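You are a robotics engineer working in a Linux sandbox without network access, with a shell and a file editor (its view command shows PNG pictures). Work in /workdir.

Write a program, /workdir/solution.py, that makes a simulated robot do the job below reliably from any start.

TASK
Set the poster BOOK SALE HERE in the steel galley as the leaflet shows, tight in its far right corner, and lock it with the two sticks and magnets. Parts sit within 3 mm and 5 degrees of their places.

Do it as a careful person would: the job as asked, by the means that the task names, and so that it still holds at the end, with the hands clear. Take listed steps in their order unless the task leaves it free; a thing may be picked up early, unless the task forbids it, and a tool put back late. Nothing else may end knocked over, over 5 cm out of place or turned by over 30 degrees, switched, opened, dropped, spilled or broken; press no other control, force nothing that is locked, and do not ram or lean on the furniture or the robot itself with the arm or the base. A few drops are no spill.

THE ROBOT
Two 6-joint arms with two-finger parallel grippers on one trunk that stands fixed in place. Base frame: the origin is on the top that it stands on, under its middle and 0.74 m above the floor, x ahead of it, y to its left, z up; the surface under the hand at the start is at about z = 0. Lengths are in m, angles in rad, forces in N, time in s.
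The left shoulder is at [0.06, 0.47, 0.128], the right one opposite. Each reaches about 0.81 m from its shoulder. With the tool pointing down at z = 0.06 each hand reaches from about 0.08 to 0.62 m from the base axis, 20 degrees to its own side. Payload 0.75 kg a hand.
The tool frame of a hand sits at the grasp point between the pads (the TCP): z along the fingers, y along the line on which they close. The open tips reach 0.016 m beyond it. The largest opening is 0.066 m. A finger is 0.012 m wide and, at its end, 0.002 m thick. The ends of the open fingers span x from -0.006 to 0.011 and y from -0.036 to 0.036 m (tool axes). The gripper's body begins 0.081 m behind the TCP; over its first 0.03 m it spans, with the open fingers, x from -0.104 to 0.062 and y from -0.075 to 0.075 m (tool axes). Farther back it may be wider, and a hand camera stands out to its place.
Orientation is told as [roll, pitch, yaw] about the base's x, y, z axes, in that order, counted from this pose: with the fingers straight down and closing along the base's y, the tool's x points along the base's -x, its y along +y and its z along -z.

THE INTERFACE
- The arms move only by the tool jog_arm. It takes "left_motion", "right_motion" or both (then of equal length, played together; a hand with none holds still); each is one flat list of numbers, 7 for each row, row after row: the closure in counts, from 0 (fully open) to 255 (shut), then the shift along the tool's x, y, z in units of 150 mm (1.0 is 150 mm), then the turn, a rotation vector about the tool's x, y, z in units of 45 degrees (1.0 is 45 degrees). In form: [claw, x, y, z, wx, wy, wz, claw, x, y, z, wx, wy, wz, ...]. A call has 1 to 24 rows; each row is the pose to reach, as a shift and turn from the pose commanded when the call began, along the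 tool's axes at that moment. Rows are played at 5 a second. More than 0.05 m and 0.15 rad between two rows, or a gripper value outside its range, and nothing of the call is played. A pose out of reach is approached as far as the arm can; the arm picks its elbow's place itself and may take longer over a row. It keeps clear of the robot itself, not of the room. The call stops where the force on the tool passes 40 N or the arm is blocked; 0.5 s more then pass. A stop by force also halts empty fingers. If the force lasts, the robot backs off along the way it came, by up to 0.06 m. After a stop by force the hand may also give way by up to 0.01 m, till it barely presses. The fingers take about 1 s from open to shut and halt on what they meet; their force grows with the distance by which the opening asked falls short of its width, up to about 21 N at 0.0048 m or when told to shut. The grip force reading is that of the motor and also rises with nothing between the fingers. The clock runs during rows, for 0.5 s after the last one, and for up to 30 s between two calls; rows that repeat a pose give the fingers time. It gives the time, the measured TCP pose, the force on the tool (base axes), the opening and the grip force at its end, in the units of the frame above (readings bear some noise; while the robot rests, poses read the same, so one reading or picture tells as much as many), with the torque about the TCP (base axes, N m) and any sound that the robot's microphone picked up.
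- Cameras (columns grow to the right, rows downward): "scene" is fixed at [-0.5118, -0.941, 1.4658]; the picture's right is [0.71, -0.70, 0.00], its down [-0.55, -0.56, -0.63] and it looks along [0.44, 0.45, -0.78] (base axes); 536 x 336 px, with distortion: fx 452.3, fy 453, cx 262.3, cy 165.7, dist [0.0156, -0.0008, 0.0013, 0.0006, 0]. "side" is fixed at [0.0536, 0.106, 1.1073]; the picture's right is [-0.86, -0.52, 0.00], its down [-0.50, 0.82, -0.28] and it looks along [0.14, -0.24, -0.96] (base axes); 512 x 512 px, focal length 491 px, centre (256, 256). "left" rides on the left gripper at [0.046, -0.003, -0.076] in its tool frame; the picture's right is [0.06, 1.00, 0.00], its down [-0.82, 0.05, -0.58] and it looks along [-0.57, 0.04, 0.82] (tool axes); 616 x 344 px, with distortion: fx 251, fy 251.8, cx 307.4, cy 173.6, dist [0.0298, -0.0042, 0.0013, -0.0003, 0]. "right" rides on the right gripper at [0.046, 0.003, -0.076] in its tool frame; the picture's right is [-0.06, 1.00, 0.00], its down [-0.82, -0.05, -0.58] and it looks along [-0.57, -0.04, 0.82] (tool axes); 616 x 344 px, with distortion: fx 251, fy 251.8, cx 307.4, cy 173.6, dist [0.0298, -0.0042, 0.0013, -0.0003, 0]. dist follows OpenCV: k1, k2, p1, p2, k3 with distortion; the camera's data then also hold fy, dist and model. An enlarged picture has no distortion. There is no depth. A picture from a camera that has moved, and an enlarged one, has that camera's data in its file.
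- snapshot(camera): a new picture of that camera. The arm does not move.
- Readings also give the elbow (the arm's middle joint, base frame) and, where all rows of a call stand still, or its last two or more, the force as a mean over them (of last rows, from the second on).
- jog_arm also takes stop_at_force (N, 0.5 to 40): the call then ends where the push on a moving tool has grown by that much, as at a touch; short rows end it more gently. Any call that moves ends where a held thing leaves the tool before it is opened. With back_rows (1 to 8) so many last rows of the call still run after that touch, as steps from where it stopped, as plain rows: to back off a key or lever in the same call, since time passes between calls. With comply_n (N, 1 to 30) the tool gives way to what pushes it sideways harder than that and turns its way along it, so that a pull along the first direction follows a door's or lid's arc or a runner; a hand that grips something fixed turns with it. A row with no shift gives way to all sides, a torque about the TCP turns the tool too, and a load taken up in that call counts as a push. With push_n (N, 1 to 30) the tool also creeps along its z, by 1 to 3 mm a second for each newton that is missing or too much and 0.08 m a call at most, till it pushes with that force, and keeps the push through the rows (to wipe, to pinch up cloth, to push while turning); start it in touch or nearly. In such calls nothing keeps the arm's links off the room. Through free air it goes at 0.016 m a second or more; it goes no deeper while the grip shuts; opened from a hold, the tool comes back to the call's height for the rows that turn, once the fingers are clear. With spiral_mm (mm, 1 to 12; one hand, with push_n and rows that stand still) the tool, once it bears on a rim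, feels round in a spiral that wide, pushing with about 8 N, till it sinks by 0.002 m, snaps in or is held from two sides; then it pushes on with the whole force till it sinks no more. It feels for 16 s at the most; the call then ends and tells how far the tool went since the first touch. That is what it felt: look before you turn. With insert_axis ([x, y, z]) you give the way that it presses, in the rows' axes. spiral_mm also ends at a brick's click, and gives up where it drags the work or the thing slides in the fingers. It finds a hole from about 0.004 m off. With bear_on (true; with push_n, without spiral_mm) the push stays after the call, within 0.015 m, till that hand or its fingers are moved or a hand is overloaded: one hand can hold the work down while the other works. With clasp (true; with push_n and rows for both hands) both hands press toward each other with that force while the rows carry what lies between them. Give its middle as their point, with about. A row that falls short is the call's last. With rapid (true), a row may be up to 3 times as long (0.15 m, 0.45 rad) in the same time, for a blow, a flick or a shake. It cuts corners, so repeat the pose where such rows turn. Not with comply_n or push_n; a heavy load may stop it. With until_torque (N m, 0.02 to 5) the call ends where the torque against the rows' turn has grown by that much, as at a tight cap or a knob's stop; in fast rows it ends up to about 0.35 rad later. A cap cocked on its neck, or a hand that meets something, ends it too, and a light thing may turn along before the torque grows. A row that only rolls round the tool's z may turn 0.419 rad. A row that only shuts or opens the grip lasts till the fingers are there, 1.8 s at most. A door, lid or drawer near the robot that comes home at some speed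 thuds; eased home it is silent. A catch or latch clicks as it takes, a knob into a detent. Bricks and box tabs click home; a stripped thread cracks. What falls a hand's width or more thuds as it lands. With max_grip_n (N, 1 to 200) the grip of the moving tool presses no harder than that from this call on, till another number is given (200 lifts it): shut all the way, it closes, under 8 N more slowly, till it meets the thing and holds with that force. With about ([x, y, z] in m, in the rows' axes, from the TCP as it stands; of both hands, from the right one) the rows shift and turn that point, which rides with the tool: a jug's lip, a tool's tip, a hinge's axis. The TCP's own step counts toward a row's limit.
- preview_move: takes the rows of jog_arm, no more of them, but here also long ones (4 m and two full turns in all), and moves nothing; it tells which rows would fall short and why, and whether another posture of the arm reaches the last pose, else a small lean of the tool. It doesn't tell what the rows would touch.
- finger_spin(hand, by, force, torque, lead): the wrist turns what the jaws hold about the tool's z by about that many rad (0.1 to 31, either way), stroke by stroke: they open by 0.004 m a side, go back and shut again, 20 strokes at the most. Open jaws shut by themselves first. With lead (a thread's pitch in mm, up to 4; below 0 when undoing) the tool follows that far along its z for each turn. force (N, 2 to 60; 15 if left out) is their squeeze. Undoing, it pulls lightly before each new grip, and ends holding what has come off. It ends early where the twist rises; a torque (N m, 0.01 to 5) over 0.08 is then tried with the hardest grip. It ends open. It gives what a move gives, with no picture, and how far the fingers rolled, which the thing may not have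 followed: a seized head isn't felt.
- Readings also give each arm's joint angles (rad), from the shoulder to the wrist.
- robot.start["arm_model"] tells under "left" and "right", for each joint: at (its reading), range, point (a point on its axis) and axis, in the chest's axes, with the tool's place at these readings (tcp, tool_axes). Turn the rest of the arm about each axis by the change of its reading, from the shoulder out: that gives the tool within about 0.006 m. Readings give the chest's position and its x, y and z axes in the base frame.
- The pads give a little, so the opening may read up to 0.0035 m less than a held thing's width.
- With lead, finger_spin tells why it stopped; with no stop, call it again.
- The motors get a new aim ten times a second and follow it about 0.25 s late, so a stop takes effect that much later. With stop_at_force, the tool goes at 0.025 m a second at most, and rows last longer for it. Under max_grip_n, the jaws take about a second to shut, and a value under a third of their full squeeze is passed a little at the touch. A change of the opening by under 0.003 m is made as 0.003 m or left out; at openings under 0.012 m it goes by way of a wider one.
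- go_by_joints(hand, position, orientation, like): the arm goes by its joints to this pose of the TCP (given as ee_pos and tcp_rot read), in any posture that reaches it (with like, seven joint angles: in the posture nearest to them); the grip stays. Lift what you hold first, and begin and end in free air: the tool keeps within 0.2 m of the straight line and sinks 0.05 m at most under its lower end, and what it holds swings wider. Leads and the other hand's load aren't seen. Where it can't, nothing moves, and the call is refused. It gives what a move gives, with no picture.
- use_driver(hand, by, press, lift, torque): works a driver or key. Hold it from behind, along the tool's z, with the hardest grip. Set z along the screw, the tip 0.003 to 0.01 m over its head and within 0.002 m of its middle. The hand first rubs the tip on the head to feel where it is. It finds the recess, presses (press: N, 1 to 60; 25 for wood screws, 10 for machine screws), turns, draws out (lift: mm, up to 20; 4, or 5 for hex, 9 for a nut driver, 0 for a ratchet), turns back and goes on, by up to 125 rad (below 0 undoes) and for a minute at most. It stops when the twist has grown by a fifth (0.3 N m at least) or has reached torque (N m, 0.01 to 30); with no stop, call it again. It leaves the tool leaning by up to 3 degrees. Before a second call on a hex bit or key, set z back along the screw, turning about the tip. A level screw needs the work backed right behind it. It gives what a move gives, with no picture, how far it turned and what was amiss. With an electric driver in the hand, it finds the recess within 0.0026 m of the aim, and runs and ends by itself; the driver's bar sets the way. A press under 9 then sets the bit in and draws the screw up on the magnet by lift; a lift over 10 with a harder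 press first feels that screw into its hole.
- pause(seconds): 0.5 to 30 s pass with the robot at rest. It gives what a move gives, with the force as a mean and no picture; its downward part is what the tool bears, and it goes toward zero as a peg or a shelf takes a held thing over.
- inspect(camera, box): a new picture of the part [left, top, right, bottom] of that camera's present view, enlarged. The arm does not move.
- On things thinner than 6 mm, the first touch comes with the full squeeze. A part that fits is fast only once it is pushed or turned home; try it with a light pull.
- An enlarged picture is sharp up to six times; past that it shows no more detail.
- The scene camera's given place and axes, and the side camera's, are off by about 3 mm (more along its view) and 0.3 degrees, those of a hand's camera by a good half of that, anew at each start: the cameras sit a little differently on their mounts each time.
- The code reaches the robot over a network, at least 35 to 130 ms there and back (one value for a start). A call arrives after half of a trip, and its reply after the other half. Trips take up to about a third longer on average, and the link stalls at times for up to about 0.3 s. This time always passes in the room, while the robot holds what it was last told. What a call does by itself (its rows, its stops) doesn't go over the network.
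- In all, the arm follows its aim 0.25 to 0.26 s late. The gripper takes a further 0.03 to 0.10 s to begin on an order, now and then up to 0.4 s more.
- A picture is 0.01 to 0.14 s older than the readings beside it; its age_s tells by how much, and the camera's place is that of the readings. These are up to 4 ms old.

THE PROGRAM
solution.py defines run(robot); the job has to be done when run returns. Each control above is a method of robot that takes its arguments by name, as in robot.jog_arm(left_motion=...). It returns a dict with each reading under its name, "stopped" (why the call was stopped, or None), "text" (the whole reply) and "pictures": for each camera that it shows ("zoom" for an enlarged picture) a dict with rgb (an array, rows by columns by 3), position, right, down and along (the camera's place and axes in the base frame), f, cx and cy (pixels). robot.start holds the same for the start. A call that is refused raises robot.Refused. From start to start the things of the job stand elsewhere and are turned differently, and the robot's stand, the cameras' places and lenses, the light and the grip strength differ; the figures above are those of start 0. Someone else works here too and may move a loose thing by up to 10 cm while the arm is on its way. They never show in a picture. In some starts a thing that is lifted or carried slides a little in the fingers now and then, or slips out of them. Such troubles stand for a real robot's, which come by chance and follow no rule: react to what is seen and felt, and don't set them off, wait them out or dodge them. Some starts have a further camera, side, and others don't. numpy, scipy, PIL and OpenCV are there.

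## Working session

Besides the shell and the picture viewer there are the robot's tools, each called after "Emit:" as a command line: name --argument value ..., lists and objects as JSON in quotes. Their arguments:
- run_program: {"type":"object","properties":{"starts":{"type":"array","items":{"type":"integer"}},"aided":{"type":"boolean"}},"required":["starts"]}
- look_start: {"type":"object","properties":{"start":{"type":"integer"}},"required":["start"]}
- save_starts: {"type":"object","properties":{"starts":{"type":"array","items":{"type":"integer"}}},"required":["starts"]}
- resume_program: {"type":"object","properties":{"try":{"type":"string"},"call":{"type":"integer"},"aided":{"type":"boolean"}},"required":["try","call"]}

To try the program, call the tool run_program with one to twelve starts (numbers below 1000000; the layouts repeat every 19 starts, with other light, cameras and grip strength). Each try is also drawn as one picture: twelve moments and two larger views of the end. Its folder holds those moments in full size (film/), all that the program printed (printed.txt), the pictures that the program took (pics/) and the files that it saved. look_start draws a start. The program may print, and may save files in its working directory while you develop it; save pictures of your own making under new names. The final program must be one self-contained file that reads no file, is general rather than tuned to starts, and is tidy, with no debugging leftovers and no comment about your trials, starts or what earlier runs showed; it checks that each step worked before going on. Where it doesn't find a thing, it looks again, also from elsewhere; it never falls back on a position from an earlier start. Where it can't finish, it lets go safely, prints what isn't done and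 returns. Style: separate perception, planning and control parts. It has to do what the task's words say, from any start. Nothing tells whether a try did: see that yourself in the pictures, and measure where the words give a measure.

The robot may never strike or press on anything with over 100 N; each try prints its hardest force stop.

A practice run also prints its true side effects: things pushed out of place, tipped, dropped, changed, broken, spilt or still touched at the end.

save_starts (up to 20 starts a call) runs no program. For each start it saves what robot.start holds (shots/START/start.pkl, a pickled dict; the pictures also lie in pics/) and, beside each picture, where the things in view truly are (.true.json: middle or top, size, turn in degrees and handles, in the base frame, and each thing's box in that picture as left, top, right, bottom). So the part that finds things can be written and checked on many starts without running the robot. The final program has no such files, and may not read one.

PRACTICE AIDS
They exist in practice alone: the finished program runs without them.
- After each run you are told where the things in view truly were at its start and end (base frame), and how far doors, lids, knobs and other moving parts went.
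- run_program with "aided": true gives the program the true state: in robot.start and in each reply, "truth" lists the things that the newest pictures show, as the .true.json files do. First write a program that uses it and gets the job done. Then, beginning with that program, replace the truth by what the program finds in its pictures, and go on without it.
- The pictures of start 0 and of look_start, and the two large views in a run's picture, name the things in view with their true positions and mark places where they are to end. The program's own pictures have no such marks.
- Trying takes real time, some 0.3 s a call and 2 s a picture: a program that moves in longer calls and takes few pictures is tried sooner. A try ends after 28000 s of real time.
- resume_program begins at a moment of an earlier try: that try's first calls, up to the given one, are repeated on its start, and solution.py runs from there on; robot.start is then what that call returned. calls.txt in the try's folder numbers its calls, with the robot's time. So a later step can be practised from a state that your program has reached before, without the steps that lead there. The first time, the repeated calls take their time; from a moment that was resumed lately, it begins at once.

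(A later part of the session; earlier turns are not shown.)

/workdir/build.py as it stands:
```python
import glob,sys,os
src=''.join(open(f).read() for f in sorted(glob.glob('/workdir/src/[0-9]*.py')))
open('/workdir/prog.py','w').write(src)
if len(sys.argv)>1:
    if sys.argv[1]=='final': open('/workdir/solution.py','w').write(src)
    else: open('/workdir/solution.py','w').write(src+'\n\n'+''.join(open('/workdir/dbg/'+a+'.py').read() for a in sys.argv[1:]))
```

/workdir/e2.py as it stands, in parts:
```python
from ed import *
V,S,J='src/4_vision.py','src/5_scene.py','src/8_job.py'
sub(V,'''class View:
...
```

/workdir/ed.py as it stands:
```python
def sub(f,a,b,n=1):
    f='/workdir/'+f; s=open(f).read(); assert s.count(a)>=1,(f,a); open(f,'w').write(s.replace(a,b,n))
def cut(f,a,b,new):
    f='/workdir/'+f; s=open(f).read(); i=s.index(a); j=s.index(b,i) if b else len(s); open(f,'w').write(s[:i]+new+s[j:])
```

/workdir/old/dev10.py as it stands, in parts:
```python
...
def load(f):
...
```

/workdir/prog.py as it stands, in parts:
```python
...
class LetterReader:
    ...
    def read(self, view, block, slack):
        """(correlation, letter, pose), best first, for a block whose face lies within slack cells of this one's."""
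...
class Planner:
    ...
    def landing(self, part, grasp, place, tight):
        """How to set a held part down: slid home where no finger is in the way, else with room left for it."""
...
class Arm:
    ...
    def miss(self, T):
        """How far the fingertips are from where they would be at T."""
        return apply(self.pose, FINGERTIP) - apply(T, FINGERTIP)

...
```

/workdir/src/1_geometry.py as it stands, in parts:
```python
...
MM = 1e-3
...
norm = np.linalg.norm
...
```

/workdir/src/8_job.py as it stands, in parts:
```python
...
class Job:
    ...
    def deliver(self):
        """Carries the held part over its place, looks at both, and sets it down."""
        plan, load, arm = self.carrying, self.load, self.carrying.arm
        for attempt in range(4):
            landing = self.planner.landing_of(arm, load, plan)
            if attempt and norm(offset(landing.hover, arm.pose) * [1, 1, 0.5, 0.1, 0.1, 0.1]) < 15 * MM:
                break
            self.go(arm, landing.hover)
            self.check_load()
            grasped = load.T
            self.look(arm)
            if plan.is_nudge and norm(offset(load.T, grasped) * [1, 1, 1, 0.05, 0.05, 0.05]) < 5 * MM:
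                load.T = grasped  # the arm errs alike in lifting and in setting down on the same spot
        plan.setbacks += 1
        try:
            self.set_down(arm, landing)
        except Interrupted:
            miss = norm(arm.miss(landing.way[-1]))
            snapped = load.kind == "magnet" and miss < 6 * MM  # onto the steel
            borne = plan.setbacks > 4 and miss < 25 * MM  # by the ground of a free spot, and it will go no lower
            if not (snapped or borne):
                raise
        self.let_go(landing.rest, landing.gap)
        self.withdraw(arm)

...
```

```bash
cd /workdir && cat > t42.py <<'E'
import pickle,glob,numpy as np,sys
np.set_printoptions(precision=1,suppress=True,linewidth=220)
def calls(d):
    f=open(d+'/calls.pkl','rb'); out=[]
    pickle.load(f)
    while True:
        try: out.append(pickle.load(f))
        except Exception: break
    return out
if __name__=='__main__':
  n=0
  for d in sorted(glob.glob('runs/02[0-9]_*')):
    try: C=calls(d)
    except FileNotFoundError: continue
    n+=1
    for i,(name,kw,r) in enumerate(C):
        if isinstance(r,dict) and r.get('stopped') and 'force' in r['stopped']:
            h=[k for k in kw if 'motion' in k]
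            h=h[0].split('_')[0] if h else kw.get('hand')
            print(d,i+1,h,'rows',len(kw.get(h+'_motion',[]))//7,r['stopped'][:28],'|',r['stopped'][95:200])
            for j in range(i-2,i+2):
                rr=C[j][2]
                if isinstance(rr,dict) and h+'_ee_pos' in rr: print('      ',C[j][0],np.array(rr[h+'_ee_pos'])*1e3,'F',np.array(rr[h+'_ft_force']),'gap',rr[h+'_finger_gap'])
  print(n)
E
python t42.py | cut -c1-220 | head -120
```

```text
runs/022_start18 100 left rows 8 stopped in row 7 (left hand) | from after the stop); the commanded pose is now the measured one
       jog_arm [206.2 348.3  23.4] F [-1.8  4.2 20. ] gap 0.0402
       jog_arm [206.2 348.2  23.4] F [-2.9  2.3 20.1] gap 0.0402
       jog_arm [194.4 345.1  24.4] F [-1.8  3.3  4. ] gap 0.04
       jog_arm [193.  345.9  77.4] F [ 0.1 -0.3 -7.7] gap 0.04
runs/022_start18 123 left rows 4 stopped in row 4 (left hand) | from after the stop); the commanded pose is now the measured one
       jog_arm [207.8 349.   22.1] F [ 1.3  1.7 23. ] gap 0.0397
       jog_arm [207.8 348.9  22.1] F [-0.3  3.4 22.8] gap 0.0397
       jog_arm [207.8 348.9  22.3] F [-0.2  1.8  7.3] gap 0.0397
       jog_arm [202.6 351.4  78.2] F [-0.9  1.2 -8.9] gap 0.04
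runs/022_start18 132 left rows 4 stopped in row 4 (left hand) | from after the stop); the commanded pose is now the measured one
       jog_arm [203.7 347.9  43.3] F [ 2.9 -4.3 -2.9] gap 0.04
       jog_arm [203.6 347.5  24.1] F [-7.5  6.9 26.7] gap 0.0394
       jog_arm [203.8 347.2  24.3] F [-1.3  1.5  7. ] gap 0.0394
       jog_arm [201.3 350.6  77.6] F [ 0.1  0.  -8.5] gap 0.04
runs/022_start18 144 left rows 3 stopped in row 3 (left hand) | from after the stop); the commanded pose is now the measured one
       jog_arm [204.5 348.1  24.4] F [-4.5  4.4 23.7] gap 0.0402
       jog_arm [204.5 348.   24.4] F [-5.9  4.8 28.1] gap 0.0402
       jog_arm [204.5 348.   24.6] F [0.6 1.9 6.5] gap 0.0402
       jog_arm [201.8 349.6  76. ] F [-0.5  0.8 -7.2] gap 0.04
runs/022_start18 157 left rows 9 stopped in row 7 (left hand) | from after the stop); the commanded pose is now the measured one
       jog_arm [210.4 347.2  21.3] F [-6.2  6.3 22.5] gap 0.0402
       jog_arm [210.4 347.1  21.3] F [-5.5  4.2 22.2] gap 0.0402
       jog_arm [203.6 346.   22.6] F [-8.   3.8  1.7] gap 0.0402
       jog_arm [203.4 347.3  78. ] F [-2.5 -0.3 -8.6] gap 0.04
runs/022_start18 164 left rows 3 stopped in row 3 (left hand) | from after the stop); the commanded pose is now the measured one
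       jog_arm [208.7 346.5  42.3] F [-1.6 -0.3 -2.1] gap 0.04
       jog_arm [207.8 347.2  22.9] F [-4.6  5.  26.6] gap 0.0402
       jog_arm [207.9 347.   23.1] F [-0.3  2.6  7.5] gap 0.0402
       jog_arm [204.8 348.6  77.6] F [ 0.1  1.8 -7.6] gap 0.04
runs/022_start18 174 left rows 5 stopped in row 5 (left hand) | from after the stop); the commanded pose is now the measured one
       jog_arm [205.9 347.3  38.5] F [-1.  -1.1 -3.1] gap 0.04
       jog_arm [205.2 347.4  41.1] F [-1.4 -0.1  1.2] gap 0.04
       jog_arm [206.  347.2  24.5] F [0.2 2.4 5.9] gap 0.04
       jog_arm [202.7 349.5  77.7] F [-0.9  1.1 -8.6] gap 0.04
runs/022_start18 180 left rows 5 stopped in row 5 (left hand) | from after the stop); the commanded pose is now the measured one
       jog_arm [205.  347.5  42.3] F [ 1.9 -2.  -1.9] gap 0.04
       jog_arm [204.2 347.6  24.8] F [0.4 2.7 5.8] gap 0.04
       jog_arm [201.3 349.7  77.4] F [-1.4  0.3 -8. ] gap 0.04
runs/022_start18 190 left rows 3 stopped in row 3 (left hand) | from after the stop); the commanded pose is now the measured one
       jog_arm [204.6 345.7  43.6] F [ 2.1 -3.5 -2.9] gap 0.04
       jog_arm [204.  346.4  24.1] F [-8.2  6.6 24.5] gap 0.0402
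       jog_arm [204.5 346.   24.4] F [-0.5  1.7  5.1] gap 0.0405
       jog_arm [203.7 348.3  77.4] F [ 0.4  0.2 -8.8] gap 0.04
runs/022_start18 203 left rows 9 stopped in row 7 (left hand) | from after the stop); the commanded pose is now the measured one
       jog_arm [210.6 347.1  21.2] F [-4.8  4.5 21. ] gap 0.04
       jog_arm [210.6 347.1  21.2] F [-4.4  5.4 24.7] gap 0.04
       jog_arm [203.6 346.   22.4] F [-9.8  2.4  2.2] gap 0.0397
       jog_arm [202.9 347.1  77. ] F [-0.9  0.1 -6.2] gap 0.04
runs/022_start18 213 left rows 5 stopped in row 5 (left hand) | from after the stop); the commanded pose is now the measured one
       jog_arm [203.9 345.6  39.4] F [ 4.8 -3.3 -5.6] gap 0.04
       jog_arm [204.9 346.4  43.1] F [ 3.1 -0.3  1. ] gap 0.04
       jog_arm [204.5 346.6  24.8] F [-0.5  2.3  4.6] gap 0.04
       jog_arm [200.5 348.9  79.3] F [-1.4  0.7 -7.9] gap 0.04
runs/022_start18 222 left rows 5 stopped in row 5 (left hand) | from after the stop); the commanded pose is now the measured one
       jog_arm [204.6 344.7  43.7] F [ 1.6 -3.8 -3. ] gap 0.04
       jog_arm [204.4 345.9  24.3] F [0.6 1.8 3.5] gap 0.0397
       jog_arm [202.7 349.   79. ] F [ 0.4 -1.  -7.4] gap 0.04
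runs/022_start18 232 left rows 3 stopped in row 3 (left hand) | from after the stop); the commanded pose is now the measured one
       jog_arm [206.5 345.8  40.6] F [ 3.7 -2.7 -3.1] gap 0.04
       jog_arm [207.5 345.4  23.9] F [ 4.9 -1.6 23.2] gap 0.0402
       jog_arm [207.3 345.2  24.2] F [-1.   1.6  5.9] gap 0.0402
       jog_arm [203.4 347.6  76.5] F [-1.7  1.2 -7.8] gap 0.04
runs/022_start18 246 left rows 9 stopped in row 7 (left hand) | from after the stop); the commanded pose is now the measured one
       jog_arm [209.8 347.1  21.2] F [ 2.1  1.9 23.2] gap 0.04
       jog_arm [209.8 347.   21.2] F [-1.7  3.4 22.5] gap 0.04
       jog_arm [202.3 345.   22.6] F [-6.2  5.   1.3] gap 0.04
       jog_arm [199.7 346.3  77.4] F [-1.2  1.1 -7.6] gap 0.04
runs/022_start18 254 left rows 5 stopped in row 5 (left hand) | from after the stop); the commanded pose is now the measured one
       jog_arm [204.1 345.5  42.1] F [ 3.3 -3.6 -2.4] gap 0.04
       jog_arm [204.3 344.5  23.8] F [-0.8  3.3  5.4] gap 0.0397
       jog_arm [201.2 344.8  77.9] F [ 0.4  0.  -8.2] gap 0.04
runs/022_start18 263 left rows 5 stopped in row 5 (left hand) | from after the stop); the commanded pose is now the measured one
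       jog_arm [202.  346.   41.6] F [ 0.7 -0.8 -3.2] gap 0.04
       jog_arm [201.5 345.8  24.9] F [0.  3.5 7.3] gap 0.04
       jog_arm [197.6 348.3  77.1] F [-1.3  0.7 -7.6] gap 0.04
runs/022_start18 269 left rows 5 stopped in row 5 (left hand) | from after the stop); the commanded pose is now the measured one
       jog_arm [202.7 345.3  41.9] F [-1.3  0.6 -2.3] gap 0.04
       jog_arm [202.3 344.9  24.8] F [0.3 2.5 6. ] gap 0.04
       jog_arm [200.3 346.8  78.6] F [-1.1  0.2 -7.8] gap 0.04
runs/022_start18 280 left rows 3 stopped in row 3 (left hand) | from after the stop); the commanded pose is now the measured one
       jog_arm [209.4 346.   21.3] F [ 2.5  0.7 19.6] gap 0.04
       jog_arm [209.4 345.9  21.3] F [ 2.7  0.7 20.3] gap 0.04
       jog_arm [209.4 345.9  21.6] F [-0.2  2.1  6.8] gap 0.04
       jog_arm [205.4 347.8  77.6] F [-1.   0.3 -8. ] gap 0.04
runs/022_start18 289 left rows 3 stopped in row 3 (left hand) | from after the stop); the commanded pose is now the measured one
       jog_arm [205.6 345.6  41.8] F [-0.9 -0.6 -3.5] gap 0.04
       jog_arm [206.1 345.7  22.8] F [-3.9  3.  23. ] gap 0.0402
       jog_arm [206.2 345.4  23. ] F [0.1 2.1 5.5] gap 0.0402
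       jog_arm [203.2 347.8  77.2] F [ 0.4  2.6 -8.3] gap 0.04
runs/022_start18 299 left rows 3 stopped in row 3 (left hand) | from after the stop); the commanded pose is now the measured one
       jog_arm [204.5 345.7  41.6] F [-1.2 -1.6 -2.9] gap 0.04
       jog_arm [204.6 344.1  24.3] F [ 3.9 -0.8 26.2] gap 0.0402
       jog_arm [204.6 344.   24.6] F [-0.2  2.6  6.5] gap 0.0402
       jog_arm [202.7 345.2  76.6] F [-0.8  0.9 -6.9] gap 0.04
runs/022_start18 309 left rows 3 stopped in row 3 (left hand) | from after the stop); the commanded pose is now the measured one
       jog_arm [202.4 344.2  43.7] F [-2.9  0.5 -3.6] gap 0.04
       jog_arm [202.9 343.7  24.1] F [-5.5  1.6 27.3] gap 0.04
       jog_arm [203.1 343.5  24.3] F [-0.1  2.2  5.6] gap 0.0402
       jog_arm [201.1 346.5  78.5] F [ 0.1 -0.7 -8.3] gap 0.04
runs/022_start18 318 left rows 5 stopped in row 5 (left hand) | from after the stop); the commanded pose is now the measured one
       jog_arm [201.3 345.6  41.8] F [-1.2  0.3 -5.5] gap 0.04
       jog_arm [202.1 345.4  24.9] F [-0.3  1.7  6.2] gap 0.04
       jog_arm [199.9 347.2  77.7] F [-2.1 -0.2 -7.8] gap 0.04
runs/022_start18 331 left rows 9 stopped in row 7 (left hand) | from after the stop); the commanded pose is now the measured one
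       jog_arm [209.1 346.   21.1] F [-0.2  3.8 24.9] gap 0.04
       jog_arm [209.1 346.   21.1] F [-0.9  1.7 24.3] gap 0.04
       jog_arm [199.9 344.   22.3] F [-5.5  2.9  2.5] gap 0.0402
       jog_arm [197.8 346.2  77.4] F [-1.5 -1.3 -8.3] gap 0.04
runs/022_start18 342 left rows 9 stopped in row 7 (left hand) | from after the stop); the commanded pose is now the measured one
       jog_arm [207.2 345.6  22.3] F [-7.   6.  19.3] gap 0.04
       jog_arm [207.2 345.5  22.3] F [-5.5  5.3 19.3] gap 0.04
       jog_arm [201.4 343.3  23.4] F [-7.4  3.5  2. ] gap 0.0402
       jog_arm [200.9 343.4  77.2] F [-1.   1.6 -7.8] gap 0.04
runs/022_start18 352 left rows 5 stopped in row 5 (left hand) | from after the stop); the commanded pose is now the measured one
       jog_arm [201.1 344.1  39.7] F [ 0.8 -2.7 -5.3] gap 0.04
       jog_arm [201.8 343.2  42.9] F [ 0.8 -1.5  0.9] gap 0.04
       jog_arm [202.1 343.3  25. ] F [-0.7  2.7  5.2] gap 0.04
       jog_arm [199.6 345.4  78.2] F [-1.7  0.2 -8. ] gap 0.04
runs/022_start18 362 left rows 5 stopped in row 5 (left hand) | from after the stop); the commanded pose is now the measured one
```

```bash
cd /workdir && cat > t43.py <<'E'
from t42 import *
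import re,os
# every magnet set-down in the galley in whole debug runs
for d in sorted(glob.glob('runs/02[4-79]_*')):
    if not os.path.exists(d+'/calls.pkl'): continue
    C=calls(d); L=open(d+'/log.txt').read().split('\n'); plan=''
    for i,(name,kw,r) in enumerate(C):
        if isinstance(r,dict) and r.get('stopped') and 'force' in r['stopped']:
            h=[k for k in kw if 'motion' in k]; h=h[0].split('_')[0] if h else kw.get('hand')
            pl=[l for l in L if ' plan ' in l and int(re.match(r'\[(\d+)',l).group(1))<=i][-1]
            if 'magnet' not in pl: continue
            print(d[5:],i+1,h[0],'rows',len(kw.get(h+'_motion',[]))//7,r['stopped'][8:18],'backed' in r['text'] or 'back' in r['text'],pl[16:70],*[(np.array(C[j][2][h+'_ee_pos'])*1e3)[2].round(1) for j in range(i-2,i+2)],'F',np.array(C[i-1][2][h+'_ft_force']),np.array(r[h+'_ft_force']))
E
python t43.py | cut -c1-220; ls -d runs/02[4-79]_* | wc -l
```

```text
025_start113 615 l rows 5 in row 4 ( False  plan the side magnet FETCH left cost 3.5 magnet(367 2 55.4 54.7 49.5 68.0 F [ 1.5 -1.2  0.9] [-0.3  2.9 -1. ]
025_start116 550 l rows 5 in row 5 ( False plan the foot magnet FETCH left cost 0.0 magnet(444 40 52.1 50.6 43.3 66.2 F [-0.3  0.7 -2. ] [-1.7  4.  -0.1]
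025_start118 637 l rows 5 in row 5 ( False  plan the side magnet FETCH left cost 3.3 magnet(372 2 56.8 54.0 48.5 67.2 F [-8.5 12.6 -3.8] [-2.2  6.4 -2.1]
027_start137 591 l rows 5 in row 4 ( False  plan the side magnet FETCH left cost 3.4 magnet(373 2 54.8 52.1 47.6 47.8 F [-0.4  1.2 -1.3] [-3.3  5.1 -1.8]
029_start157 621 l rows 5 in row 4 ( False  plan the side magnet FETCH left cost 0.8 magnet(251 - 54.7 51.4 48.0 47.9 F [-3.   3.8 -3.9] [ 3.6 -4.9  2. ]
029_start159 648 l rows 5 in row 4 ( False  plan the side magnet FETCH left cost 0.8 magnet(249 - 56.0 53.4 48.8 48.5 F [ 1.8 -1.8  0.1] [-1.1  3.1 -0.8]
60
```

```bash
cd /workdir && python - <<'E'
from ed import *
sub('src/8_job.py','''            miss = norm(arm.miss(landing.way[-1]))
            snapped = load.kind == "magnet" and miss < 6 * MM  # onto the steel
            borne = plan.setbacks > 4 and miss < 25 * MM  # by the ground of a free spot, and it will go no lower
            if not (snapped or borne):
''','''            miss = arm.miss(landing.way[-1])
            snapped = load.kind == "magnet" and miss[2] < 8 * MM  # onto the steel, which a quick rise would lift
            borne = plan.setbacks > 4  # by the ground of a free spot, and it will go no lower
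            if norm(miss) > 25 * MM or not (snapped or borne):
''')
E
python build.py; cat src/1_geometry.py; cut -c1-130 src/2_glyphs.py | head -20; cat src/3_shapes.py
```

```text
"""Sets the poster BOOK SALE HERE in the galley and locks it with the sticks and magnets.

Perception fits models of the galley and the parts to the hand cameras' pictures. Planning picks
grasps, routes and pushes. Control drives the soft arms. The job ties them together: it looks, does
the first step of the leaflet that is not yet right, and looks again.

Poses are 4 x 4 matrices in the base frame; lengths are in m, tables of sizes in mm.
"""
import heapq
import itertools
import re
from collections import Counter
from dataclasses import dataclass
from types import SimpleNamespace

import cv2
import numpy as np
from scipy.linalg import block_diag
from scipy.spatial.transform import Rotation

cv2.setNumThreads(1)

# ======================================================================================
# Geometry
# ======================================================================================

MM = 1e-3
DEG = np.pi / 180
EX, EY, EZ = np.eye(3)
TOOL_DOWN = np.diag([-1.0, 1.0, -1.0])
norm = np.linalg.norm


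def expm(w):
    return cv2.Rodrigues(np.asarray(w, float))[0]


def logm(R):
    return Rotation.from_matrix(R).as_rotvec()


def unit(v):
    return v / np.maximum(norm(v, axis=-1, keepdims=True), 1e-12)


def orthonormal(R):
    u, _, v = np.linalg.svd(R)
    return u @ v


def frame(R=np.eye(3), p=(0, 0, 0)):
    T = np.eye(4)
    T[:3, :3], T[:3, 3] = R, p
    return T


def planar(p, yaw):
    return frame(expm(yaw * EZ), p)


def inv(T):
    return frame(T[:3, :3].T, -T[:3, :3].T @ T[:3, 3])


def apply(T, points):
    return np.asarray(points) @ T[:3, :3].T + T[:3, 3]


def shifted(T, shift):
    return frame(T[:3, :3], T[:3, 3] + shift)


def moved(T, change):
    """T shifted by change[:3] and turned about its own origin by change[3:]."""
    return frame(expm(change[3:]) @ T[:3, :3], T[:3, 3] + change[:3])


def offset(A, B):
    """The change that moves B onto A."""
    return np.r_[A[:3, 3] - B[:3, 3], logm(A[:3, :3] @ B[:3, :3].T)]


def turn_about(axis, a, b):
    """The angle about the axis that turns a toward b."""
    return np.arctan2(np.linalg.det([axis, a, b]), a @ b - (a @ axis) * (b @ axis))


def turn_toward(a, b, angle=np.pi):
    """The least rotation that turns direction a onto b, or by that angle toward it."""
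    axis = np.cross(a, b)
    return expm(min(np.arctan2(norm(axis), a @ b), angle) * (unit(axis) if norm(axis) > 1e-9 else EX))


def spread(xy, z, tilt, yaw):
    """Covariance of a pose, from standard deviations in mm and degrees."""
    return np.diag(np.array([xy * MM, xy * MM, z * MM, tilt * DEG, tilt * DEG, yaw * DEG]) ** 2)


def box_corners(box):
    return np.array(list(itertools.product(*np.transpose(box))))


def box_surface(box, step):
    ticks = [np.linspace(lo, hi, int(np.ceil((hi - lo) / step)) + 1) for lo, hi in np.transpose(box)]
    points = np.array(list(itertools.product(*ticks)))
    return points[((points == box[0]) | (points == box[1])).any(1)]


class ArmModel:
    """An arm's kinematics, with what has been learnt of how its true pose differs from its readings."""

    JOINTS = [0, 1, 3, 4, 5, 6]

    def __init__(self, hand, start):
        model = start["arm_model"][hand]
        chest = frame(orthonormal(np.transpose(start["chest axes"])), start["chest position"])
        self.hand = hand
        self.side = 1 if hand == "left" else -1
        self.zero = np.array(model["at"])[self.JOINTS]
        self.limits = np.array(model["range"])[self.JOINTS]
        self.points = apply(chest, np.array(model["point"])[self.JOINTS])
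        self.axes = unit(np.array(model["axis"])[self.JOINTS]) @ chest[:3, :3].T
        self.tool = chest @ frame(orthonormal(np.transpose(model["tool_axes"])), model["tcp"])
        self.wrist = apply(inv(self.tool), self.points[4])
        self.shoulder = self.points[1]
        self.errors = np.zeros(12)  # of each joint's reading: offsets, then gains
        self.local_fix = np.eye(4)  # what the latest picture added to that
        self.read_mount = self.mount = None  # the camera in the tool frame: as given, as measured
        self.gains = np.ones(3)  # these take the colour cast out of that camera's pictures

    def chain(self, q):
        """The tool's pose, and each joint's axis and a point on it."""
        T, axes, points = np.eye(4), [], []
        for axis, point, angle in zip(self.axes, self.points, q - self.zero):
            axes.append(T[:3, :3] @ axis)
            points.append(apply(T, point))
            R = expm(axis * angle)
            T = T @ frame(R, point - R @ point)
        return T @ self.tool, np.array(axes), np.array(points)

    def pose(self, q):
        return self.chain(q)[0]

    def jacobian(self, q, point):
        _, axes, points = self.chain(q)
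        return np.vstack([np.cross(axes, point - points).T, axes.T])

    def stretch(self, T):
        return norm(apply(T, self.wrist) - self.shoulder)

    def solve(self, T):
        """Joint angles for a pose, elbow up and wrist bent down; None if it is too far."""
        a, p = self.axes, self.points
        upper, fore = p[1] - p[2], p[4] - p[2]
        target = apply(T, self.wrist) - p[1]
        cosine = (upper @ upper + fore @ fore - target @ target) / (2 * norm(upper) * norm(fore))
        if abs(cosine) >= 1:
            return None
        d = np.zeros(6)
        d[0] = turn_about(a[0], p[4] - p[1], target)
        bend = turn_about(a[2], upper, fore)
        d[2] = np.sign(bend) * np.arccos(cosine) - bend
        waist, elbow = expm(a[0] * d[0]), expm(a[2] * d[2])
        d[1] = turn_about(a[1], elbow @ fore - upper, waist.T @ target)
        rest = (waist @ expm(a[1] * d[1]) @ elbow).T @ T[:3, :3] @ self.tool[:3, :3].T
        d[4] = np.arccos(np.clip(a[3] @ rest @ a[5], -1, 1)) - turn_about(a[4], a[3], a[5])
        pitch = expm(a[4] * d[4])
        d[3] = turn_about(a[3], pitch @ a[5], rest @ a[5])
        d[5] = turn_about(a[5], a[4], (expm(a[3] * d[3]) @ pitch).T @ rest @ a[4])
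        return (self.zero + d + np.pi) % (2 * np.pi) - np.pi

    def true_angles(self, q):
        return q + self.errors[:6] + self.errors[6:] * (q - self.zero)

    def true_pose(self, q):
        return self.local_fix @ self.pose(self.true_angles(q))

    def readings_for(self, T):
        """The joint readings at which the tool truly is at T, or None."""
        q = self.solve(inv(self.local_fix) @ T)
        if q is None:
            return None
        return self.zero + (q - self.zero - self.errors[:6]) / (1 + self.errors[6:])


# ======================================================================================
# Models of the things and of the hand
# ======================================================================================

# The raised letters seen from above, mirrored as type is: outline, then holes, as x,y in mm.
GLYPHS = {
    "A": "-7.4,-18.4 -5.0,-9.2 4.9,-9.2 7.3,-18.4 12.4,-18.4 2.9,18.4 -3.1,18.4 -12.4,-18.4 / -3.5,-3.0 "
         "-0.1,11.0 3.4,-3.0",
    "B": "-8.6,-16.4 -6.2,-17.6 -3.2,-18.4 7.0,-18.4 11.4,-18.2 12.2,-18.0 12.4,-3.8 12.2,18.2 9.8,18.4 "
         "0.8,18.4 -3.8,18.0 -7.4,16.6 -9.4,14.4 -10.6,10.8 -10.4,6.6 -9.4,4.0 -7.0,1.4 -7.0,0.8 -9.2,-0.6 "
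         "-10.8,-2.2 -12.2,-5.8 -12.4,-9.0 -12.0,-11.0 -11.0,-13.6 / -4.2,5.0 -5.0,6.8 -5.0,9.2 -4.4,11.0 "
         "-3.4,12.0 -0.2,13.0 5.6,12.8 6.2,12.2 6.6,11.0 6.6,4.2 6.0,3.6 -1.0,3.6 -2.6,4.0 / -6.4,-9.6 "
         "-6.8,-6.6 -5.8,-4.2 -4.8,-3.0 -2.2,-2.0 5.0,-2.2 6.4,-3.6 6.8,-8.2 6.6,-12.2 6.4,-12.6 3.4,-13.0 "
         "-2.6,-12.8 -5.2,-11.6",
    "E": "12.4,-18.4 12.4,18.4 -11.4,18.4 -11.4,12.6 6.1,12.6 6.1,3.1 -10.1,3.1 -10.1,-2.6 6.1,-2.6 6.1,-12.6 "
         "-12.3,-12.6 -12.3,-18.4",
    "F": "12.3,18.4 -12.3,18.4 -12.3,12.6 5.4,12.6 5.4,1.2 -11.7,1.2 -11.7,-4.7 5.4,-4.7 5.4,-18.4 12.3,-18.4",
    "H": "12.4,18.4 6.4,18.4 6.4,3.8 -6.4,3.8 -6.4,18.4 -12.4,18.4 -12.4,-18.4 -6.4,-18.4 -6.4,-2.6 6.4,-2.6 "

# Materials, and their shares of red, green and blue.
TABLE, BOARD, WOOD, INK, STEEL, BLUE, YELLOW, RED, BROWN = range(9)
CHROMA = np.array([[.388, .342, .270], [.280, .383, .337], [.405, .349, .246], [.330, .337, .333], [.313, .338, .349],
                   [.200, .317, .483], [.464, .395, .141], [.630, .195, .175], [.445, .311, .244]])
WOODINESS = np.float32([1, 0, -0.6])  # weights of red, green and blue that tell wood from ink

SKIN = 2.5 * MM


def glyph_rings(letter):
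    return [np.array([p.split(",") for p in ring.split()], float) for ring in GLYPHS[letter].split("/")]


def paint(rings, cell, half):
    """Filled rings as a square picture of 2 half + 1 cells; rows run along y."""
    size = 4 * (2 * half + 1)
    image = np.zeros((size, size), np.uint8)
    cv2.fillPoly(image, [((ring / cell * 4 + size / 2 - 0.5) * 16).round().astype(np.int32) for ring in rings], 255,
                 shift=4)
    return cv2.resize(image, None, fx=0.25, fy=0.25, interpolation=cv2.INTER_AREA).astype(np.float32) / 255


class Shape:
    """A rigid thing made of boxes, with sample points along its edges.

    An edge sample is a point, the edge's direction and the normals of the two faces that meet there.
    The core is a set of points that lie SKIN deep under the surface; ups are the directions that can
    point up while it rests on level ground.
    """

    def __init__(self, material, boxes, letter=None, has_edge=lambda point, axis: True, sole=None):
        self.material, self.letter = material, letter
        self.boxes = self.solids = np.array(boxes, float) * MM
        self.faces = [(box, material) for box in self.boxes]
        self.ups = np.vstack([np.eye(3), -np.eye(3)])
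        edges = [e for box in self.boxes for e in self._box_edges(box) if has_edge(e[0] / MM, e[1])]
        relief = []
        if letter:
            top = self.boxes[0, 1, 2]
            relief = [e for ring in glyph_rings(letter) for e in self._relief_edges(ring * MM, top, top + 3 * MM)]
            self.solids = self.boxes + [[0, 0, 0], [0, 0, 3 * MM]]
            self.stencil = paint(glyph_rings(letter), 0.25, 80) > 0.5
        if sole:
            self.faces.append((np.array(sole) * MM, STEEL))
            self.solids = np.array([(self.faces[-1][0][0], self.boxes[0, 1]), *self.boxes[1:]])
        self.edges = np.array(edges + relief)
        self.is_ink = np.arange(len(self.edges)) >= len(edges)
        self.corners = np.vstack([box_corners(box) for box in self.solids])
        self.size = np.ptp(self.corners, axis=0)
        self.core = np.vstack([box_surface(box + [[SKIN], [-SKIN]], 6 * MM) for box in self.solids
                               if (box[1] - box[0]).min() > 2 * SKIN] or [self.corners])
        self.is_bar = len(boxes) == 1 and 0.1 < self.size[0] < 0.2

    def inked(self, xy):
        column, row = np.clip(xy / (0.25 * MM) + 80.5, 0, 160).astype(int)
        return self.stencil[row, column]

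    @staticmethod
    def _box_edges(box):
        for a in range(3):
            b, c = (a + 1) % 3, (a + 2) % 3
            count = max(2, int((box[1, a] - box[0, a]) / (3 * MM)))
            count = min(count, 12 + count // 3)
            for i, j, share in itertools.product((0, 1), (0, 1), (np.arange(count) + 0.8) / (count + 0.6)):
                point = box[0] + share * (box[1] - box[0])
                point[b], point[c] = box[i, b], box[j, c]
                yield point, np.eye(3)[a], (2 * i - 1) * np.eye(3)[b], (2 * j - 1) * np.eye(3)[c]

    @staticmethod
    def _relief_edges(ring, foot, top):
        ring = np.vstack([ring, ring[:1]])
        run = np.r_[0, np.cumsum(norm(np.diff(ring, axis=0), axis=1))]

        def at(s):
            return np.array([np.interp(s % run[-1], run, ring[:, 0]), np.interp(s % run[-1], run, ring[:, 1]), 0])

        for s in np.arange(MM, run[-1], 2 * MM):
            along = at(s + MM) - at(s - MM)
            if norm(along) > 1.93 * MM:
                outward = np.cross(unit(along), EZ)
                yield at(s) + foot * EZ, unit(along), -EZ, outward
                yield at(s) + top * EZ, unit(along), EZ, outward


def bar(material, length, width, height):
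    half = np.array([length, width, height]) / 2
    return Shape(material, [(-half, half)])


# Parts have their origin in their middle and z up; a letter's top is toward y, and the fingers close along y.
SHAPES = {letter: Shape(WOOD, [((-15, -21, -11.5), (15, 21, 8.5))], letter) for letter in GLYPHS}
SHAPES["strip"] = bar(BROWN, 120, 8, 16)
SHAPES["side stick"] = bar(BLUE, 140, 20, 16)
SHAPES["foot stick"] = bar(YELLOW, 118, 20, 16)
SHAPES["magnet"] = Shape(RED, [((-20, -11, -11.2), (20, 11, 0)), ((-14.6, -3.6, 0), (14.6, 3.6, 15))],
                         has_edge=lambda point, axis: abs(point[0]) > 15 or abs(point[1]) > 4 or point[2] > 2,
                         sole=((-20, -11, -15), (20, 11, -11.2)))
SHAPES["magnet"].ups = unit(np.array([EZ, EY, -EY, EX, -EX, (0, 15, -7), (0, -15, -7)]))

# The galley has its origin on its floor in the far right corner, the board in the middle of its top.
WIDTH, DEPTH, WALL, WALL_HEIGHT = 192, 212, 4, 16
BOARD_Z, FLOOR_Z = 9 * MM, 13 * MM


def galley_has_edge(point, axis):
    if point[2] > 0.1:
        return True
    return point[2] > -0.1 and axis[2] == 0 and point[0] < 0.1 and -0.1 < point[1] < WIDTH + 0.1


GALLEY = Shape(STEEL, [((0, -WALL, 0), (WALL, WIDTH + WALL, WALL_HEIGHT)), ((-DEPTH, -WALL, 0), (0, 0, WALL_HEIGHT)),
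                       ((-DEPTH, WIDTH, 0), (0, WIDTH + WALL, WALL_HEIGHT)),
                       ((-DEPTH, -WALL, -4), (WALL, WIDTH + WALL, 0))], has_edge=galley_has_edge)
CHOCKS = Shape(WOOD, [((x, y, -4), (x + dx, y + dy, 2)) for x, y, dx, dy in (
    (WALL, -WALL - 8, 8, 34), (WALL, WIDTH + WALL - 26, 8, 34), (WALL - 26, -WALL - 8, 26, 8),
    (WALL - 26, WIDTH + WALL, 26, 8), (-DEPTH - 8, -WALL - 8, 8, 34), (-DEPTH - 8, WIDTH + WALL - 26, 8, 34),
    (-DEPTH, -WALL - 8, 26, 8), (-DEPTH, WIDTH + WALL, 26, 8))])
BOARD_SHAPE = Shape(BOARD, [((-150, -421, -1), (150, 421, 0))], has_edge=lambda point, axis: point[2] > -0.1)
BOARD_FROM_GALLEY = frame(p=np.array([-79, WIDTH / 2, -4]) * MM)
LEAFLET_GAP, LEAFLET_LEAN = 20 * MM, 30 * DEG  # how far behind the board a leaflet stands, and how it leans back

# The hand, in the tool frame. A finger is three convex pieces, with y counted outward from its pad.
FULL_GAP = 66 * MM
FINGERTIP = np.array([3.3, 0, 16]) * MM
FINGER_SECTIONS = [((-1.7, 8.4), (0, 1.6), 16), ((-18.6, 21), (4.3, 23.5), -33), ((-23, 22.5), (5, 24.5), -39),
                   ((-27, 30), (5.5, 25.5), -47), ((-27, 30), (6, 26), -55), ((-20, 22), (6, 26), -62),
                   ((-20, 22), (6, 26), -73)]
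FINGER_RINGS = np.array([[(x, y, z) for x in xs for y in ys] for xs, ys, z in FINGER_SECTIONS]) * MM
HAND_BOXES = np.array([((-25, -75, -111), (31, 75, -73)), ((-110, -28, -160), (0, 28, -81)),
                       ((30, -14, -100), (62, 14, -66)), ((-45, -45, -220), (45, 45, -111))]) * MM

# The robot's own fixed parts, as upright cylinders: x, y, radius, height.
COLUMNS = np.array([(0, 0, 47, 90), (0, 0, 28, 1200), (60, 470, 110, 30), (60, -470, 110, 30),
                    (60, 470, 92, 260), (60, -470, 92, 260)]) * MM


def on_both_fingers(points, gap):
    return [(points + gap / 2 * EY) * [1, side, 1] for side in (1, -1)]


class Body:
    """A shape at a pose; cov is that pose's covariance."""

    def __init__(self, kind, T, cov=None, shape=None):
        self.kind, self.T, self.cov = kind, T, cov
        self.shape = shape or SHAPES[kind]
        self.score = 0.0  # the share of its edges that the latest picture showed where expected
        self.belief = 0.0  # the evidence for this pose against one that looks much the same
        self.sharpest = 0.0  # the sharpness of the best picture that has shown it

    @property
    def centre(self):
        return self.T[:3, 3]

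    def corners(self):
        return apply(self.T, self.shape.corners)

    def distance(self, points):
        """The least distance from the points to the body, the galley's floor aside; below zero inside it."""
        local, least = apply(inv(self.T), points), np.inf
        for box in self.shape.solids[self.shape.solids[:, 1, 2] > 0 if self.kind == "galley" else ...]:
            beyond = np.maximum(box[0] - local, local - box[1])
            least = (norm(np.maximum(beyond, 0), axis=1) + np.minimum(beyond.max(1), 0)).min(initial=least)
        return least

    @property
    def up(self):
        """Of the shape's directions that can point up, the one that most nearly does."""
        return self.shape.ups[(self.shape.ups @ self.T[2, :3]).argmax()]

    @property
    def is_tumbled(self):
        return self.up[2] < 0.9

    def squared(self):
        """The pose turned the least so that the body rests on one of its faces."""
        return frame(turn_toward(self.T[:3, :3] @ self.up, EZ) @ self.T[:3, :3], self.centre)

    def adopt(self, other):
        self.T, self.cov, self.score = other.T, other.cov, other.score
```

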